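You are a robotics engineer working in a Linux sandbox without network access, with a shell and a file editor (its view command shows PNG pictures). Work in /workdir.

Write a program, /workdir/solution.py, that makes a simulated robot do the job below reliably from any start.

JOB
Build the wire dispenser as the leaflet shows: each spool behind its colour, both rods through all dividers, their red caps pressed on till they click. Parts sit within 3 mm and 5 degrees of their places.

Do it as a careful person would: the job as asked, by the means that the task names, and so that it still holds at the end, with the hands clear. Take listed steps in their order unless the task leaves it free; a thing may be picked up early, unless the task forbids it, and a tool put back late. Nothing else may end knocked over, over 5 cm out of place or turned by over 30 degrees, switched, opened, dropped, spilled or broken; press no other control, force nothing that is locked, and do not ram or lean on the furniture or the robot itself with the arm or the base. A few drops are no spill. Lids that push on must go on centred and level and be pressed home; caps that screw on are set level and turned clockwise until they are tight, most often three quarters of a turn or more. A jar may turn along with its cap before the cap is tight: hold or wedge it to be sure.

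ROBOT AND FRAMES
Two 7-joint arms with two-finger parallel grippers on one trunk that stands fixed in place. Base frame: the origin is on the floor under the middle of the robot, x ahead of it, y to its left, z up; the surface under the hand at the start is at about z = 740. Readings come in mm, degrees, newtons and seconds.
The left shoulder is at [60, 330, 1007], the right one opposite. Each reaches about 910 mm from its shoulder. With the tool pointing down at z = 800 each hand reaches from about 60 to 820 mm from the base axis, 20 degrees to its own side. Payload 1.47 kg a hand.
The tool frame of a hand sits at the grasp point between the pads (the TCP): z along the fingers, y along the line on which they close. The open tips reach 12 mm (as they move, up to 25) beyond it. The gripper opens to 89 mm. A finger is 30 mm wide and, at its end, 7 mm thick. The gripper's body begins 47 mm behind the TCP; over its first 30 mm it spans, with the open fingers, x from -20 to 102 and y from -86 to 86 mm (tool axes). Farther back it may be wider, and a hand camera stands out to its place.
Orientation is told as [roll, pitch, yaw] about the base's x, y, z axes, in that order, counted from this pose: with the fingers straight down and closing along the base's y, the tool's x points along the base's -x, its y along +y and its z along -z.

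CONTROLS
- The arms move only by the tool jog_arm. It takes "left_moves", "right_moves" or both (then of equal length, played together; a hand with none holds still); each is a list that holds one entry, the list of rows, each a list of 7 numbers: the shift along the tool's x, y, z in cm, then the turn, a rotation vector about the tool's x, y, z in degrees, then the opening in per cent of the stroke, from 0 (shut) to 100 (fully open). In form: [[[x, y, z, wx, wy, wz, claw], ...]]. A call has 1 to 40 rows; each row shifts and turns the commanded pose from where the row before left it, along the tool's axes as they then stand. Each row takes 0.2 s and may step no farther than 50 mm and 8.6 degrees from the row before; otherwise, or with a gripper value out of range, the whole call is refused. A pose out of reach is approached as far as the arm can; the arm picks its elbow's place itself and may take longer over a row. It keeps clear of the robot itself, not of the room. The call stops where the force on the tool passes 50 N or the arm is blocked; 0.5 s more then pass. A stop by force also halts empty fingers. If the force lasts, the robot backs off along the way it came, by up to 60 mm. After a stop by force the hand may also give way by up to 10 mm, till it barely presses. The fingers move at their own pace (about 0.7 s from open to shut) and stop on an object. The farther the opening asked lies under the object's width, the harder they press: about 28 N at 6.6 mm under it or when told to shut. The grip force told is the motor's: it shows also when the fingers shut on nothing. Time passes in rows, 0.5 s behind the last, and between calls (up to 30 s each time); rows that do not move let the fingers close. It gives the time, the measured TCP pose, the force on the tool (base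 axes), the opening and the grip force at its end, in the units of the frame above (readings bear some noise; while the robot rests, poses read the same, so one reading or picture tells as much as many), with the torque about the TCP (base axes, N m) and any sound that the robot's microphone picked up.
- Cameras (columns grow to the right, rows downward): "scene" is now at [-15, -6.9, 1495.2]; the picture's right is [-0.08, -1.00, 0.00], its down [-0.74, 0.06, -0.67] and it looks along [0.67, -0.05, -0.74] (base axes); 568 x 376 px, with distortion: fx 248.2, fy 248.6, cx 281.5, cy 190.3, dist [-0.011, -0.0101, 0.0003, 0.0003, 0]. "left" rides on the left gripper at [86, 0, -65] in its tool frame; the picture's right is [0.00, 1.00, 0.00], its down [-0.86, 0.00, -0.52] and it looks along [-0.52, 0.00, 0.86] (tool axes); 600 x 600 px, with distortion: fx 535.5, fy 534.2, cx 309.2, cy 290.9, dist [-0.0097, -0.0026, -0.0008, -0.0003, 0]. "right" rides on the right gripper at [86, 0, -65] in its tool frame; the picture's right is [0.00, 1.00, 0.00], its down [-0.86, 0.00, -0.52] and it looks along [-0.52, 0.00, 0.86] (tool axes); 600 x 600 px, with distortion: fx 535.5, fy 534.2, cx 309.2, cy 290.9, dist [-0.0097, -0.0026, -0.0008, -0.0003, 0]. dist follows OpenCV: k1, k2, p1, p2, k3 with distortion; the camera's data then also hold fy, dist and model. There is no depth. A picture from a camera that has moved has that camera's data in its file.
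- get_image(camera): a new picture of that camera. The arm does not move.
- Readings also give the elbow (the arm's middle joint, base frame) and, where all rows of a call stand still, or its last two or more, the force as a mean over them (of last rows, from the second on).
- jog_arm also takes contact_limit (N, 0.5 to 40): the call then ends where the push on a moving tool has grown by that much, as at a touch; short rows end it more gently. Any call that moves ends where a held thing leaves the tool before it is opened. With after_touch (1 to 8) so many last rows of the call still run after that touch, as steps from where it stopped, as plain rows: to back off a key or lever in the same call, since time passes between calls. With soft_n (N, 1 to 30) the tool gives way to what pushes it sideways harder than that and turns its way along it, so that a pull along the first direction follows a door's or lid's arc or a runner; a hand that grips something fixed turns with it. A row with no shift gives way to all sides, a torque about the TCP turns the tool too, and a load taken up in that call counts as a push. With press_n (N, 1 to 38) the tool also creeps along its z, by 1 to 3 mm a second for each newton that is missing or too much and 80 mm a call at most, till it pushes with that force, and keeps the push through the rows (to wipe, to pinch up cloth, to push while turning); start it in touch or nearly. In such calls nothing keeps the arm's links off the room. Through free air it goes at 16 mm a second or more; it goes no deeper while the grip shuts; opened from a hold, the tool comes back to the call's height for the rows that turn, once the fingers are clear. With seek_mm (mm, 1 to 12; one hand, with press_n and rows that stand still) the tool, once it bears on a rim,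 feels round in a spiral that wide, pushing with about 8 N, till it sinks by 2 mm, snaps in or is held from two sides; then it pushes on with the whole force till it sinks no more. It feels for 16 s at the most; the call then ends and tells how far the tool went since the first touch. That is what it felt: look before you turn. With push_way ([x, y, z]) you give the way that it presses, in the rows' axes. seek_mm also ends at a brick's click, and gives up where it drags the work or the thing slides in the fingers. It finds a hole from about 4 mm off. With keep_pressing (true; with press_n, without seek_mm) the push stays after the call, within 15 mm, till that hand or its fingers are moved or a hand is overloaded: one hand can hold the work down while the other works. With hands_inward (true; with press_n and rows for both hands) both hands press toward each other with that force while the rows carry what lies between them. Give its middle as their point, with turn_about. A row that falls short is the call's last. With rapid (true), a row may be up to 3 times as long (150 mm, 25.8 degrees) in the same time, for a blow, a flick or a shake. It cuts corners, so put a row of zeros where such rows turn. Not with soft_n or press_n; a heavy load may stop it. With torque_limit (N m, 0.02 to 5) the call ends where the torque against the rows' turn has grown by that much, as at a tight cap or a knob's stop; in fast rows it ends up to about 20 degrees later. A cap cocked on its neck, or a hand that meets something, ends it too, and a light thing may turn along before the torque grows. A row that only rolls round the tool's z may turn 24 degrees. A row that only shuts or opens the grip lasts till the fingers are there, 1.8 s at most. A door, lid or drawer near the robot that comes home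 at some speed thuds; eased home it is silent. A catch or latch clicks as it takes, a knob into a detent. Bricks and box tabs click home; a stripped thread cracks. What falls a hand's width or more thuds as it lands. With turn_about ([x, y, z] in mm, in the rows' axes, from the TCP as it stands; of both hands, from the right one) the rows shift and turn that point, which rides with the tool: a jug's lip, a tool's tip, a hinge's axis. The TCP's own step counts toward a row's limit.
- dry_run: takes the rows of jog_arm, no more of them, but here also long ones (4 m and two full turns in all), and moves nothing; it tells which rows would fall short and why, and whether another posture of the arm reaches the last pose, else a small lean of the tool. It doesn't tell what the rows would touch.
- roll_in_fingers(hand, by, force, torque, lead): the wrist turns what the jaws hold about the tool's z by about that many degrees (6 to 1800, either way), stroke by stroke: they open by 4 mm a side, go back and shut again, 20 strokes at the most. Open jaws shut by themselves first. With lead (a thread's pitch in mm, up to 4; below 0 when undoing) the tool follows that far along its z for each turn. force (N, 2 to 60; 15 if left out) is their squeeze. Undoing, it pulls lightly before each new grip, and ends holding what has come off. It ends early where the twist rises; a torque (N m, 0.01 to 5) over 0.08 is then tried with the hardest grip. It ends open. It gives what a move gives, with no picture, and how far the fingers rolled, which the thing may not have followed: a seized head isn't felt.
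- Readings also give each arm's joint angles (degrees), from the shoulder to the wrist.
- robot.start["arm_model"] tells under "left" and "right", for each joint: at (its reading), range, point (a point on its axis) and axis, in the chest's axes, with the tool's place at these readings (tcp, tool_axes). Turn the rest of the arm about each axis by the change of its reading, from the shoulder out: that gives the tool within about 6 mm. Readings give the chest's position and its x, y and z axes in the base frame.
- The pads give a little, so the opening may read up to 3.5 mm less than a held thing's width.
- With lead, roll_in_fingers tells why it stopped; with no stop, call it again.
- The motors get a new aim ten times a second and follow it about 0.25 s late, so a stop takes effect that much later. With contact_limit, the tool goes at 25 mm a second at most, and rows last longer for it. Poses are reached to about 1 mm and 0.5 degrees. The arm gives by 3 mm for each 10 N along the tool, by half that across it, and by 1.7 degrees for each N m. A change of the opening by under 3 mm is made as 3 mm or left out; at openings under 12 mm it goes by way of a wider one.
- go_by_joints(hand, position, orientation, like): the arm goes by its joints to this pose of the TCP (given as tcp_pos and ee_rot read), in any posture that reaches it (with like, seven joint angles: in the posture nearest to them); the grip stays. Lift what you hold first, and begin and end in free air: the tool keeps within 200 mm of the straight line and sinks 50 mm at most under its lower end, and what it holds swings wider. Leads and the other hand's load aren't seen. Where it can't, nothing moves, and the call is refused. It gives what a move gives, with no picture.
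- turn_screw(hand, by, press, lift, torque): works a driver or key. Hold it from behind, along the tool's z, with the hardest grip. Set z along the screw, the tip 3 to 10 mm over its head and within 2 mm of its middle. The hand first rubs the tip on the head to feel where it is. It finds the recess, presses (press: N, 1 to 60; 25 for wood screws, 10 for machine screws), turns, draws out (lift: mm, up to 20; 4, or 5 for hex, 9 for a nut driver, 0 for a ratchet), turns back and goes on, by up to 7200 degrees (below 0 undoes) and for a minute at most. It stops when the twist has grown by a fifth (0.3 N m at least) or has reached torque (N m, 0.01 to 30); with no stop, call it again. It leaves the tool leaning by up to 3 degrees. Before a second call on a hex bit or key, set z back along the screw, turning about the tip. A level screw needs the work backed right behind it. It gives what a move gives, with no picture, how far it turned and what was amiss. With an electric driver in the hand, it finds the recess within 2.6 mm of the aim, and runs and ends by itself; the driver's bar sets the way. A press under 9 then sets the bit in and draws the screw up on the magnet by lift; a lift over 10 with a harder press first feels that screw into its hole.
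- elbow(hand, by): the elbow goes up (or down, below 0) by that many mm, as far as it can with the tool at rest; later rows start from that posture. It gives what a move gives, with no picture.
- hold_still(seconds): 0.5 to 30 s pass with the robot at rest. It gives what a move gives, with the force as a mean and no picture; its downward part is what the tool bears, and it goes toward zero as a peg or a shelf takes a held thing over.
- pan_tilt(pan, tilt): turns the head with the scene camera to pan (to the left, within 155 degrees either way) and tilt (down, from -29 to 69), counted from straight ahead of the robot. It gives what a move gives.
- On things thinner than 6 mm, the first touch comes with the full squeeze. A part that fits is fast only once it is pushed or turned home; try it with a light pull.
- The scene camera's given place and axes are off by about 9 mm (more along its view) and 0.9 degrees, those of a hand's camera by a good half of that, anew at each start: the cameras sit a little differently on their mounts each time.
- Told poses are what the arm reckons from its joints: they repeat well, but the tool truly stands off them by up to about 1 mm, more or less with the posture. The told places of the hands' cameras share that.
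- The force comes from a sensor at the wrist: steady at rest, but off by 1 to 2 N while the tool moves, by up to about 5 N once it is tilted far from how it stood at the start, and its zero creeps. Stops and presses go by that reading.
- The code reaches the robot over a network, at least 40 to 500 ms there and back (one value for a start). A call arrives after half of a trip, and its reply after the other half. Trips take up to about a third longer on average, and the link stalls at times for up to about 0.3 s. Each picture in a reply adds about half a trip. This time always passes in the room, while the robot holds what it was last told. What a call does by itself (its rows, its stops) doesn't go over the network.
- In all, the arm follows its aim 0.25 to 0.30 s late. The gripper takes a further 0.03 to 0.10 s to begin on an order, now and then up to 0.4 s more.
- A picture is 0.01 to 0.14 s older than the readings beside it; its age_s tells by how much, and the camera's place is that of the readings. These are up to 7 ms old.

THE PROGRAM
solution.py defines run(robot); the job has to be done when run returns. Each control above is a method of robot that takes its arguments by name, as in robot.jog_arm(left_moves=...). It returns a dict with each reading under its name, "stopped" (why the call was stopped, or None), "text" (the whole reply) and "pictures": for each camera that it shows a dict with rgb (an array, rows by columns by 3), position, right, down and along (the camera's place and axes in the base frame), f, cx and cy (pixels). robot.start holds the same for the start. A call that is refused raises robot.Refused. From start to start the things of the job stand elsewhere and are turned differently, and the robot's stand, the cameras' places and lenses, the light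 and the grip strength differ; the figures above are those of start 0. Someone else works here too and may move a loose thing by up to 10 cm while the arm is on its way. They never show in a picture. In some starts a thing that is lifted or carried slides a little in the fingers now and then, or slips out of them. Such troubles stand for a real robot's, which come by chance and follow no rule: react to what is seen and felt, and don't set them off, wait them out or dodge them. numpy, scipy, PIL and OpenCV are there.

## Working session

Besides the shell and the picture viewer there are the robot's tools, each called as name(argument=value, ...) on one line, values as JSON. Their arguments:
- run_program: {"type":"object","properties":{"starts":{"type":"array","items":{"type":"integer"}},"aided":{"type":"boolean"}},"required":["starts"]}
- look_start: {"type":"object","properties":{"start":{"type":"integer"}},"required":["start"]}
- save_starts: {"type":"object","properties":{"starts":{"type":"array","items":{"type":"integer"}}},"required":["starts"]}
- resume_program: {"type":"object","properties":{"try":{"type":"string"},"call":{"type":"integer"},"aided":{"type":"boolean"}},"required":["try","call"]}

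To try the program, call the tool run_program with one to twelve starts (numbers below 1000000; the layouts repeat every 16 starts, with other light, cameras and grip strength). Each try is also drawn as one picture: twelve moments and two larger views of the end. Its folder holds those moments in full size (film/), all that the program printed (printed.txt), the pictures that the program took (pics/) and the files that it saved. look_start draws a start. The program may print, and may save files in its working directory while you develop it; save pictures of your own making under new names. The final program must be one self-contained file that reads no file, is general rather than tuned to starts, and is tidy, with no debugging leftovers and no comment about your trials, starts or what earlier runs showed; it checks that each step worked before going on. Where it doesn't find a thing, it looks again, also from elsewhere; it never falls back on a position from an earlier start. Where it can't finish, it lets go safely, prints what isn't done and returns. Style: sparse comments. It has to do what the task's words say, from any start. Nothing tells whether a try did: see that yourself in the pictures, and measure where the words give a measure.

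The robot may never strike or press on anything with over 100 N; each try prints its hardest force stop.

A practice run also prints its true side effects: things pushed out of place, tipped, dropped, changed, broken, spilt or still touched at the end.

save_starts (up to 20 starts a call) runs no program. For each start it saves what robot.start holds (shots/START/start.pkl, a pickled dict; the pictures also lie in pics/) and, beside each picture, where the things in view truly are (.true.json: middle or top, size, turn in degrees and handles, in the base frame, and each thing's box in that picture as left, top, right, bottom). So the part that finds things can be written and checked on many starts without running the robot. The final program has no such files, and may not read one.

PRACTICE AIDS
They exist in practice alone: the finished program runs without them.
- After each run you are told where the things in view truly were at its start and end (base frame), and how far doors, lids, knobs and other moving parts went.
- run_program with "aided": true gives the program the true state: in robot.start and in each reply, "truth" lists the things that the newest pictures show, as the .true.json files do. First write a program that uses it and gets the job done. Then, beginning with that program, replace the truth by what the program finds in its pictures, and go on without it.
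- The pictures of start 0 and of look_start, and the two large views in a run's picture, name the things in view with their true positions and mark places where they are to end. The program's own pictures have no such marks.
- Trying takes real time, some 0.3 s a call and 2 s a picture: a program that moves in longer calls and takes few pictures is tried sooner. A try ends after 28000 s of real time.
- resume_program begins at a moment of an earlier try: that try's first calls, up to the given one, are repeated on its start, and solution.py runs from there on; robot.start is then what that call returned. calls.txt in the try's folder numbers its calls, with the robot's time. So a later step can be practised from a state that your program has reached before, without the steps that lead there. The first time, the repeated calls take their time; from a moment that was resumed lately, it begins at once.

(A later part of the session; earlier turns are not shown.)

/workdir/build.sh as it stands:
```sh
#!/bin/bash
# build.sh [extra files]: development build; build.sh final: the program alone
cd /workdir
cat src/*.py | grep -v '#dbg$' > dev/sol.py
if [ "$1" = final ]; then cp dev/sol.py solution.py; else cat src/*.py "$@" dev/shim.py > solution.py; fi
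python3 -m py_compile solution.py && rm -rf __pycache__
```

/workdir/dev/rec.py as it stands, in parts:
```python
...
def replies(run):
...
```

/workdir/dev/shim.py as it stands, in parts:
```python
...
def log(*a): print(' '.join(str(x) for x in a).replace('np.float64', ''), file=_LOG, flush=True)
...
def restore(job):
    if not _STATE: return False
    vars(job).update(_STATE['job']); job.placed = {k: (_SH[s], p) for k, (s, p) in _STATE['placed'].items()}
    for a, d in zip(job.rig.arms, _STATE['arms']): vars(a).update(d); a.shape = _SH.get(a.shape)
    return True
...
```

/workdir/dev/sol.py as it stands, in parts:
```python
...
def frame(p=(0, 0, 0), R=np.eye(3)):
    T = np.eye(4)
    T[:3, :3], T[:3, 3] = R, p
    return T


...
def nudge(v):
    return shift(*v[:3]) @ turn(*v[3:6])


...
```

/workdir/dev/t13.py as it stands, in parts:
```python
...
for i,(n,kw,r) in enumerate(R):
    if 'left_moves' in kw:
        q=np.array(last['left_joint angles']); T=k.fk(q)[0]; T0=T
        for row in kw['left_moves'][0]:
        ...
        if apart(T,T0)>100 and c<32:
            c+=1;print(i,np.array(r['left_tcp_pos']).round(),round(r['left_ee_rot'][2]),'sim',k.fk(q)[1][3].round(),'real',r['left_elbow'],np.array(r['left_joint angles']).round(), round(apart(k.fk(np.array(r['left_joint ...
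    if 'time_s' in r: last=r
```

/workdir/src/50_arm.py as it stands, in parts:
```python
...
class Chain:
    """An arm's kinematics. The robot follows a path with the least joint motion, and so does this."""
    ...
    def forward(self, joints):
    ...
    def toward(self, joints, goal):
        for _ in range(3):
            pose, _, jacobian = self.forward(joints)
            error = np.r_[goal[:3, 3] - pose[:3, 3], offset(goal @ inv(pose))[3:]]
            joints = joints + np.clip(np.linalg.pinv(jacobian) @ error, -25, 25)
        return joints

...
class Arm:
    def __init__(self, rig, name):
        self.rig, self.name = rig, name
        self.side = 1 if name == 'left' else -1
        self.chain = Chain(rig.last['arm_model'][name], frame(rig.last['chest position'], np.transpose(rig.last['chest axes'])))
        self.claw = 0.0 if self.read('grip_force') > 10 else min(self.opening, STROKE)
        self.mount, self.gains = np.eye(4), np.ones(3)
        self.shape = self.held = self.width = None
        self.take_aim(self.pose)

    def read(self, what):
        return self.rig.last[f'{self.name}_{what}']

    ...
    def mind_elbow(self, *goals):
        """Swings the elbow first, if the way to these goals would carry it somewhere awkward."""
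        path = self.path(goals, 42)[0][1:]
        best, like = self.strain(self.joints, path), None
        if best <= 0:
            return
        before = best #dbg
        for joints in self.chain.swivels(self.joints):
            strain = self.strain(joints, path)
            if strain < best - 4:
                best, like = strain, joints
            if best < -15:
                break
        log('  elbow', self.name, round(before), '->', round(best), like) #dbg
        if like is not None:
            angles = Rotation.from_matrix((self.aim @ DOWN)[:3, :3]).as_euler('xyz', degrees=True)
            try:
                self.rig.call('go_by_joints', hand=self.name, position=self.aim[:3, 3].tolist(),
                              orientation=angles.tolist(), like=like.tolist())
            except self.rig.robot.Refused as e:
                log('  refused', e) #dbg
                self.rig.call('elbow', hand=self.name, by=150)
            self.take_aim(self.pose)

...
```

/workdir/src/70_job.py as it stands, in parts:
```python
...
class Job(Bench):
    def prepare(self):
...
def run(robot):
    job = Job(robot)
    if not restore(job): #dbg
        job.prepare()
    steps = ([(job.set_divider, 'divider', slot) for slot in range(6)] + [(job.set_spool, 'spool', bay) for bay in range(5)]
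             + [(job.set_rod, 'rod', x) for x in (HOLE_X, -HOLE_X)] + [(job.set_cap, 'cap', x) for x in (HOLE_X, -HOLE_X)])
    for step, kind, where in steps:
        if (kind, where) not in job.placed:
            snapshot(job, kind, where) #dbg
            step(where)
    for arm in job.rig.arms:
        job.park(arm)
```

```bash
cd /workdir/runs; cat > /workdir/dev/lg.sh <<'E'
#!/bin/bash
# lg.sh run 'from' 'to' : compact log
sed -n "/$2/,/${3:-ZZZZ}/p" /workdir/runs/$1/log.txt | grep -v ' pic \|register\|^      k\|^sighted' | sed 's/ elb \[[^]]*\] j7 [-0-9]* t [0-9.]*//; s/the force on the tool changed by as much.*/TOUCH/; s/, / /g; s/hardest press of base trunk or arm so far/HP/' | cut -c1-${W:-200}
E
chmod +x /workdir/dev/lg.sh; /workdir/dev/lg.sh 009_start7 '== divider 4' Traceback | tail -6; echo; /workdir/dev/lg.sh 009_start4 '== cap 23' '== cap -23' | tail -36; for s in 11 3 4 7; do echo $s; grep -h 'elbow\|leant\|SHORT\|refused\|  !' 009_start$s/log.txt | cut -c1-150 | head -12; done
```

```text
  hover [697.73 372.88 746.98   0.07   0.3   -0.14] [0.88 0.71]
  #134 l [693.6 372.9 851.7] [0.0 10.1 179.8] F [0.3 -0.3 -0.2] op 19.7 0.0 
  #135 l [693.5 373.0 836.8] [0.0 10.1 179.9] F [0.3 -0.3 -0.1] op 19.7 0.0 
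  #136 l [693.6 373.1 837.0] [0.0 10.1 179.9] F [0.2 -0.3 0.0] op 8.2 28.1 
  #137 l [693.5 372.9 857.1] [0.0 10.1 179.9] F [0.1 -0.2 -0.3] op 0.0 22.9 stopped in row 4 (left hand): the held thing left the tool; the commanded pose is now the measured one
Traceback (most recent call last):

   held [-0.24  0.02 -0.71 -1.2   0.02  0.29] at [ 22.01 126.98  55.12  -1.3    0.12   0.04] [(0.92) (0.85)]
  #418 l [611.5 159.9 840.8] [-0.1 0.9 -90.1] F [0.4 0.1 -0.9] op 16.1 27.7 
   held [ 0.35 -0.05  0.19  3.83 -0.01  0.25] at [ 23.32 120.45  56.44   3.74   0.31   0.4 ] [(0.79) (0.85)]
  #421 r [610.8 -94.4 857.9] [0.2 0.2 89.9] F [-0.1 0.2 0.2] op 0.0 22.3 
  #422 r [611.4 -94.1 835.8] [0.2 0.2 89.9] F [-0.2 0.1 0.1] op 0.0 23.0 
  #423 r [611.0 -90.7 836.1] [0.1 0.2 89.9] F [-0.2 0.1 0.1] op 0.0 23.0 
  #424 l [611.4 157.2 840.4] [0.3 -2.7 -90.4] F [0.3 0.0 -0.7] op 16.1 28.0 
  #425 l [611.6 155.0 840.1] [0.3 -2.7 -90.4] F [1.0 0.0 -0.8] op 16.1 27.7 
   cap [ 0.52 14.13 -0.09  0.13 -0.07  0.1 ] [ 1.   0.  -0.8] [-0.2  0.   0.1] [611.  -90.7 836.1] 0
  #426 l [611.0 153.2 840.3] [0.3 -2.7 -90.4] F [1.2 0.0 -0.9] op 16.1 28.1 
   cap [-0.08 12.33  0.11  0.13 -0.07  0.1 ] [ 1.2  0.  -0.9] [-0.2  0.   0.2] [611.  -90.8 836.1] 0
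  #427 l [611.2 150.8 840.1] [0.3 -2.7 -90.4] F [0.5 -0.3 -0.8] op 16.1 28.2 
   cap [ 0.12  9.93 -0.09  0.13 -0.07  0.1 ] [ 0.5 -0.3 -0.8] [-0.2 -0.1  0.1] [611.  -90.7 836.1] 0
  #428 l [611.7 149.0 840.2] [0.3 -2.7 -90.4] F [0.3 -0.2 -0.9] op 16.1 27.5 
   cap [ 0.62  8.13  0.01  0.13 -0.07  0.1 ] [ 0.3 -0.2 -0.9] [-0.2  0.   0.1] [611.  -90.8 836.1] 0
  #429 l [611.0 146.8 840.3] [0.3 -2.7 -90.4] F [0.8 -0.4 -0.7] op 16.1 28.2 
   cap [-0.09  5.93  0.11  0.13 -0.07  0.1 ] [ 0.8 -0.4 -0.7] [-0.2  0.1  0.1] [611.  -90.7 836.1] 0
  #430 l [611.4 145.1 840.7] [0.3 -2.7 -90.4] F [0.7 -0.5 -0.9] op 16.1 27.3 
   cap [ 0.31  4.23  0.51  0.13 -0.07  0.1 ] [ 0.7 -0.5 -0.9] [-0.2 -0.1  0. ] [611.  -90.8 836.1] 0
  #431 l [611.7 143.9 840.7] [0.3 -2.6 -90.4] F [0.5 2.0 -0.7] op 16.1 28.0 
   cap [ 0.61  3.07  0.49  0.23 -0.07  0.1 ] [ 0.5  2.  -0.7] [-0.3 -2.4  0. ] [611.1 -91.8 835.9] 0
  #432 l [611.7 142.8 840.6] [0.3 -2.5 -90.3] F [0.5 3.6 -0.6] op 16.1 28.5 
   cap [ 0.63  2.01  0.38  0.33 -0.07  0.2 ] [ 0.5  3.6 -0.6] [-0.5 -3.6  0. ] [611.2 -92.7 835.8] 0
  #433 l [611.6 141.8 840.5] [0.3 -2.4 -90.2] F [0.7 5.1 -0.5] op 16.1 28.3 
   cap [ 0.55  1.04  0.26  0.43 -0.07  0.3 ] [ 0.7  5.1 -0.5] [-0.7 -4.5  0.1] [611.3 -93.4 836.1] 0
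  #434 l [611.8 140.8 840.6] [0.3 -2.3 -90.2] F [0.6 5.7 -0.2] op 16.1 28.2 
   cap [ 0.74  0.08  0.34  0.53 -0.07  0.3 ] [ 0.6  5.7 -0.2] [-0.5 -5.2  0.5] [611.4 -94.8 835.9] 0
  #435 l [611.9 140.4 840.6] [0.3 -2.3 -90.1] F [0.2 6.9 0.5] op 16.1 27.7 
   cap [ 0.86 -0.32  0.34  0.53 -0.07  0.4 ] [0.2 6.9 0.5] [-0.8 -5.7  0.8] [611.4 -95.1 835.9] 0
  #436 l [612.1 138.9 840.8] [0.3 -2.2 -90.0] F [0.3 7.6 -0.4] op 16.1 27.2 
   cap [ 1.08 -1.78  0.52  0.63 -0.07  0.5 ] [ 0.3  7.6 -0.4] [-1.1 -7.2  0.9] [611.4 -96.3 835.9] 0
  #438 l [612.0 139.7 840.6] [0.3 -2.3 -90.1] F [0.4 6.0 -0.4] op 16.1 27.8 
  #439 l [611.2 135.4 841.3] [0.4 -2.7 -90.6] F [0.6 0.2 -0.9] op 25.5 0.2 
  #440 l [611.2 135.5 886.2] [0.4 -2.8 -90.6] F [0.7 -0.1 -0.8] op 25.5 0.1 
  #441 r [611.0 -97.0 881.0] [-0.3 -0.2 90.3] F [-0.1 0.2 -0.1] op 0.0 22.4 
== cap -23.0 call 442
11
  elbow left 5 -> 5 None
  elbow left 25 -> -24 [ 26.06  32.05  12.88  90.21 -16.6   51.8   46.08]
  elbow right 7 -> -26 [ 48.51  19.93 -50.01 104.62  41.58  68.65  71.93]
  elbow left 21 -> -31 [ 39.08  53.7   20.92  58.42 -38.86  59.35  66.72]
  elbow right 5 -> -29 [ 142.87   33.8  -159.45  141.13   28.73   43.84  -33.14]
  elbow left 122 -> 10 [ 59.63  48.17 -45.53  58.37  47.61  76.17 109.03]
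  elbow left 1 -> -14 [ 88.91  36.75 -53.11  88.43  34.12  49.54 170.78]
  elbow left 111 -> -20 [ 66.35  48.04 -66.69  71.63  57.21  84.89  94.18]
  elbow left 23 -> 1 [ 65.68  46.71 -49.91  61.04  46.86  80.09 112.17]
  elbow left 122 -> -41 [ 74.78  35.41 -61.5   86.47  45.68  74.73  96.96]
  #374 l [499.8, 122.0, 1048.4] [0.1, 24.1, -166.8] F [-0.2, 0.8, 0.3] op 88.8 0.1 elb [110, 407, 1289] j7 70 t 718.7 the left forearm leant on someth
  elbow left 103 -> -22 [ 16.17 -12.21  14.33 122.75 -16.91  52.48  52.27]
3
  elbow left 26 -> 1 [  30.95   -7.32   -2.71  119.72   -0.41   67.52 -151.59]
  elbow right 57 -> -25 [-86.03 -18.61  33.25 121.08  10.48  74.9  123.06]
  elbow left 11 -> -22 [ 22.87  33.12   7.19  87.94 -10.3   51.24  34.46]
  elbow left 13 -> -41 [ 27.65  51.94  21.9   58.79 -27.29  64.12  50.94]
  elbow left 73 -> -25 [ 46.85  41.92 -34.36  63.67  38.32  73.74 101.72]
  elbow left 95 -> -53 [ 52.93  47.6  -62.86  68.56  55.32  86.89  85.99]
  elbow left 17 -> -77 [ 137.43   30.43 -132.51  132.43   29.14   40.17  -10.66]
  elbow left 16 -> -17 [ 71.26   6.69 -60.71 139.89   3.77  11.19   8.49]
  elbow left 36 -> -20 [ 55.22  53.96 -56.2   70.82  43.43  76.54  92.38]
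4
  elbow left 43 -> -20 [-77.54 -40.55  23.45 129.73  15.07  88.41 120.37]
  elbow right 33 -> 8 [-142.57  -20.33  170.41  101.     20.43   44.97  -49.  ]
  elbow right 28 -> -4 [-118.14  -45.06  158.38   68.02  -16.03   69.93   47.8 ]
  elbow right 2 -> -24 [-126.79  -47.17  159.6    56.5    -3.2    82.63  103.87]
  elbow right 46 -> -16 [-108.1   -12.72  152.81  125.47  -78.64   28.97  114.57]
  elbow left 13 -> -6 [-136.63  -16.37  158.52  107.23   26.15   45.91  -58.35]
  elbow left 13 -> -15 [-109.33  -37.96  144.51   85.07  -10.36   60.77   42.84]
  elbow left 33 -> -51 [-97.38 -33.97 119.33 101.95  28.76  48.38  13.33]
  elbow left 71 -> -68 [-69.06 -19.16  64.41 120.86  29.1   39.09 -19.49]
  elbow right 24 -> -36 [-107.04  -39.37  113.36   93.59   61.53   74.1    82.28]
  elbow left 1 -> -19 [-151.99  -32.94  136.65   88.87   27.84   58.41  -21.66]
  elbow left 175 -> -8 [-103.96  -46.68  127.19   85.07   35.22   58.17   18.9 ]
7
  elbow left 5 -> 5 None
  elbow right 3 -> -26 [ 116.74  -31.73  -93.5   102.13  -32.46   77.83 -149.74]
  elbow left 24 -> -27 [ 18.12  43.95  22.53  67.24 -16.75  71.01  40.15]
  elbow right 11 -> -20 [ 55.98  24.12 -44.06  99.25  43.91  63.91  85.27]
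```

```bash
cd /workdir/runs && grep -n -B7 -A6 'leant' 009_start11/log.txt | grep -v 'register\|      k' | cut -c1-250 | head -24; grep -c leant 009_start*/log.txt; grep -A1 -h 'elbow' 009_start4/log.txt | grep -v '^--' | cut -c1-230 | sed -n '1,8p'; cd ../dev; python3 - <<'E'
from rec import *
R=replies('009_start11')
for i in range(368,376):
    n,k,r=R[i]
    if 'time_s' in r: print(i,n,k.get('like') and np.round(k['like']),len(k.get('left_moves',[[]])[0]),r['left_joint angles'],r['left_elbow'])
n,k,r=[x for x in R if x[0]=='go_by_joints'][0]; print(k, [l for l in r['text'].split('\n') if not l.startswith(('left_','right_','chest','head','time'))])
E
for s in 11 3 4 7; do echo; echo -n "$s: "; grep '^==\|ended' /workdir/runs/009_start$s/log.txt | awk '/^==/{printf " %s%s:",substr($2,1,1),$3} /ended/{printf "x"}'; done
```

```text
598-   seated [ 0.17  0.68 -0.15 -0.   -0.   -0.08] 0.67
600-== cap 23.0 call 371
601-  #372 r [460.5, -439.8, 1019.8] [0.2, 14.9, -179.8] F [0.4, -0.4, 0.2] op 88.8 0.0 elb [25, -238, 1288] j7 -34 t 713.3 
602-  elbow left 122 -> -41 [ 74.78  35.41 -61.5   86.47  45.68  74.73  96.96]
603-  #373 l [565.7, -13.6, 981.1] [0.1, -13.9, -90.1] F [-0.2, 0.3, 0.2] op 88.8 0.1 elb [155, 164, 1235] j7 97 t 714.5 
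604:  #374 l [499.8, 122.0, 1048.4] [0.1, 24.1, -166.8] F [-0.2, 0.8, 0.3] op 88.8 0.1 elb [110, 407, 1289] j7 70 t 718.7 the left forearm leant on something, up to 45 N | stopped in row 14 (left hand): the arm was blocked (forearm on something outsi
605-  elbow left 103 -> -22 [ 16.17 -12.21  14.33 122.75 -16.91  52.48  52.27]
606-  #375 l [500.1, 122.0, 1048.8] [0.0, 24.1, -166.7] F [-0.1, 0.9, 0.1] op 88.8 0.1 elb [44, 320, 1304] j7 52 t 721.4 
607-  #376 l [581.0, 209.1, 1059.8] [0.1, 31.2, 179.9] F [-0.2, 1.0, 0.2] op 88.8 0.0 elb [61, 327, 1304] j7 23 t 723.2 
608-  #377 pic 105 left
609-sighted [([503.3, 149.3, 758.2, 0.4], (0.97)), ([546.9, 148.6, 753.4, 0.5], (0.74))]
610-  #378 l [471.2, 148.5, 850.9] [0.2, 25.8, 180.0] F [-0.1, 0.6, 0.4] op 88.8 0.0 elb [98, 311, 1302] j7 63 t 726.5 
009_start11/log.txt:1
009_start3/log.txt:0
009_start4/log.txt:0
009_start7/log.txt:0
  elbow left 43 -> -20 [-77.54 -40.55  23.45 129.73  15.07  88.41 120.37]
  #1 l [276.6, 528.0, 1079.2] [0.0, -0.1, 0.0] F [0.2, 0.5, -0.5] op 88.8 0.0 elb [42, 178, 1262] j7 121 t 1.5 
  elbow right 33 -> 8 [-142.57  -20.33  170.41  101.     20.43   44.97  -49.  ]
  #16 r [588.0, -0.8, 936.9] [-0.1, 18.8, -115.0] F [0.4, 0.1, 1.2] op 88.8 0.1 elb [181, -234, 1261] j7 -51 t 36.3 
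  elbow right 28 -> -4 [-118.14  -45.06  158.38   68.02  -16.03   69.93   47.8 ]
  #19 r [577.8, 88.8, 914.8] [23.6, 19.6, -171.8] F [0.9, -0.6, -1.3] op 88.8 0.0 elb [183, -117, 1176] j7 45 t 41.4 
  elbow right 2 -> -24 [-126.79  -47.17  159.6    56.5    -3.2    82.63  103.87]
  #22 r [587.9, 55.3, 936.7] [0.1, 18.7, 115.2] F [0.4, -0.5, -1.3] op 88.8 0.0 elb [220, -138, 1169] j7 102 t 46.2 

11:  d0:x d1:x d2:x d3:xx d4:x d5:x s0:x s1:x s2:x s3:x s4:x r23.0:x r-23.0:x c23.0:
3:  d0:x d1:x d2:x d3:x d4:x d5:x s0:x s1:x s2:x s3:x s4:x r23.0:x r-23.0:x c23.0: c-23.0:
4:  d0:xxxx d1:x d2:x d3:xx d4:x d5:x s0:x s1:x s2:x s3:x s4:x r23.0:x r-23.0:x c23.0: c-23.0:
7:  d0:x d1:x d2:x d3:x d4:Traceback (most recent call last):
  File "<stdin>", line 1, in <module>
  File "/workdir/dev/rec.py", line 2, in <module>
    import sol
  File "/workdir/dev/sol.py", line 1342
    job.prepare()
IndentationError: unexpected indent
```

```bash
cd /workdir && python3 - <<'E'
p='/workdir/src/70_job.py'; s=open(p).read()
s=s.replace("    if not restore(job): #dbg\n        job.prepare()\n","    if restore(job): job.prepare = lambda: None #dbg\n    job.prepare()\n")
open(p,'w').write(s)
E
./build.sh; cd dev; cat > t14.py <<'E'
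from rec import *
import sys
for run in ('009_start11','009_start3','009_start4','009_start7'):
  R=replies(run)
  for h in ('left','right'):
    k=Chain(R[0][2]['arm_model'][h],frame(R[0][2]['chest position'])); last=R[0][2]
    for i,(n,kw,r) in enumerate(R):
        if h+'_moves' in kw:
            q=np.array(last[h+'_joint angles']); T=k.forward(q)[0]; tr=[]
            for row in kw[h+'_moves'][0]:
                T=T@nudge(np.r_[np.array(row[:3])*10,row[3:6]]); q=k.toward(q,T); tr.append(q)
            e=k.forward(q)[1]; d=np.linalg.norm(e-r[h+'_elbow'])
            if d>40: print(run[4:],h,i,len(tr),'dt',round(r['time_s']-last['time_s'],1),np.round(last[h+'_joint angles']),'sim',q.round(),e.round(),'real',np.round(r[h+'_joint angles']),np.round(r[h+'_elbow']))
        if 'time_s' in r: last=r
R=replies('009_start11')
n,k,r=[x for x in R if x[0]=='go_by_joints'][0]; print(k, [l for l in r['text'].split('\n') if not l.startswith(('left_','right_','chest','head','time'))],r['left_joint angles'])
E
python3 t14.py | sed 's/\. / /g; s/  */ /g' | cut -c1-220 | head -30
```

```text
start11 left 374 16 dt 4.2 [ 73 34 -59 87 44 74 98.] sim [ 94 -40 -51 130 -59 64 66.] [ 111 489 1253.] real [ 95 -22 -55 120 -42 63 70.] [ 110 407 1290.]
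start4 left 7 9 dt 2.6 [-24 -29 30 136 16 55 -2.] sim [-30 24 82 102 -54 61 68.] [ 194 347 1273.] real [-74 -16 106 105 -3 44 38.] [ 82 223 1284.]
start4 left 47 5 dt 1.8 [-66 -17 62 121 26 38 -17.] sim [-51 25 59 108 -35 40 25.] [ 188 416 1262.] real [-125 -25 120 108 34 39 -20.] [ 182 233 1261.]
start4 right 409 15 dt 4.0 [-36 -33 36 137 23 57 -12.] sim [ -7 40 52 75 -20 70 131.] [ 275 -314 1213.] real [-116 -43 120 73 51 82 96.] [ 196 -152 1203.]
{'hand': 'left', 'position': [585.0502607806859, -32.283291267063476, 881.9195294554169], 'orientation': [-0.37176889058277396, 9.89284244957321, 179.92562808705205], 'like': [26.062234412984683, 32.05096864864918, 12.88
```

```bash
cd /workdir/dev && python3 - <<'E'
import pickle,numpy as np
for s in range(16):
    st=pickle.load(open(f'/workdir/shots/{s}/start.pkl','rb'))
    print(s,*[f"{np.round(st[h+'_tcp_pos']).astype(int).tolist()} {np.round(st[h+'_joint angles']).astype(int).tolist()} ey{st[h+'_elbow'][1]:.0f} |".replace(',','') for h in('left','right')])
E
```

```text
0 [386 66 1083] [40 -12 -1 110 0 81 -141] ey335 | [580 -312 997] [115 -45 -88 98 -45 86 -147] ey-494 |
1 [440 144 1056] [42 -11 -14 114 -3 77 -151] ey345 | [387 -254 1059] [74 -43 -42 126 -27 88 -139] ey-503 |
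2 [438 150 1036] [40 -12 -13 118 -3 74 -152] ey347 | [409 -217 1056] [78 -35 -46 123 -24 84 -139] ey-473 |
3 [446 124 999] [51 -8 -22 120 -3 68 -149] ey336 | [330 -626 1036] [-45 -15 -2 121 0 74 133] ey-312 |
4 [277 528 1080] [-47 -36 3 130 2 86 135] ey233 | [539 -269 1006] [-74 23 92 108 -24 74 -154] ey-424 |
5 [277 528 1032] [-49 -37 5 139 3 78 134] ey225 | [350 -606 1032] [-37 -15 -6 122 -2 73 138] ey-318 |
6 [276 529 1057] [-48 -37 4 134 2 82 135] ey229 | [435 -158 1067] [86 -23 -50 114 -18 82 -140] ey-415 |
7 [451 102 1033] [28 -5 3 112 0 73 -150] ey316 | [565 -269 1000] [117 -40 -88 101 -40 82 -145] ey-472 |
8 [479 104 982] [24 1 5 114 0 66 -152] ey303 | [410 -214 1022] [78 -35 -48 128 -26 79 -138] ey-473 |
9 [455 84 1042] [29 -3 3 108 0 75 -148] ey309 | [389 -250 1091] [76 -41 -41 120 -26 92 -139] ey-496 |
10 [449 114 1037] [32 -7 -3 113 0 74 -151] ey322 | [445 -320 1027] [66 -33 -52 124 -26 79 -156] ey-466 |
11 [454 89 1005] [28 -3 4 114 0 69 -149] ey309 | [392 -246 1090] [76 -40 -42 120 -26 92 -139] ey-493 |
12 [449 113 1006] [32 -6 -3 117 0 69 -151] ey321 | [370 -327 1092] [64 -48 -39 124 -28 96 -147] ey-518 |
13 [277 528 1028] [-49 -37 5 139 3 78 134] ey225 | [583 -301 1003] [117 -44 -89 97 -44 86 -147] ey-485 |
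14 [277 528 1038] [-49 -37 5 138 3 79 135] ey226 | [435 -158 1070] [86 -22 -50 113 -17 82 -140] ey-413 |
15 [277 528 1049] [-48 -37 4 136 3 81 135] ey228 | [351 -606 1086] [-40 -15 -3 113 -1 82 137] ey-316 |
```

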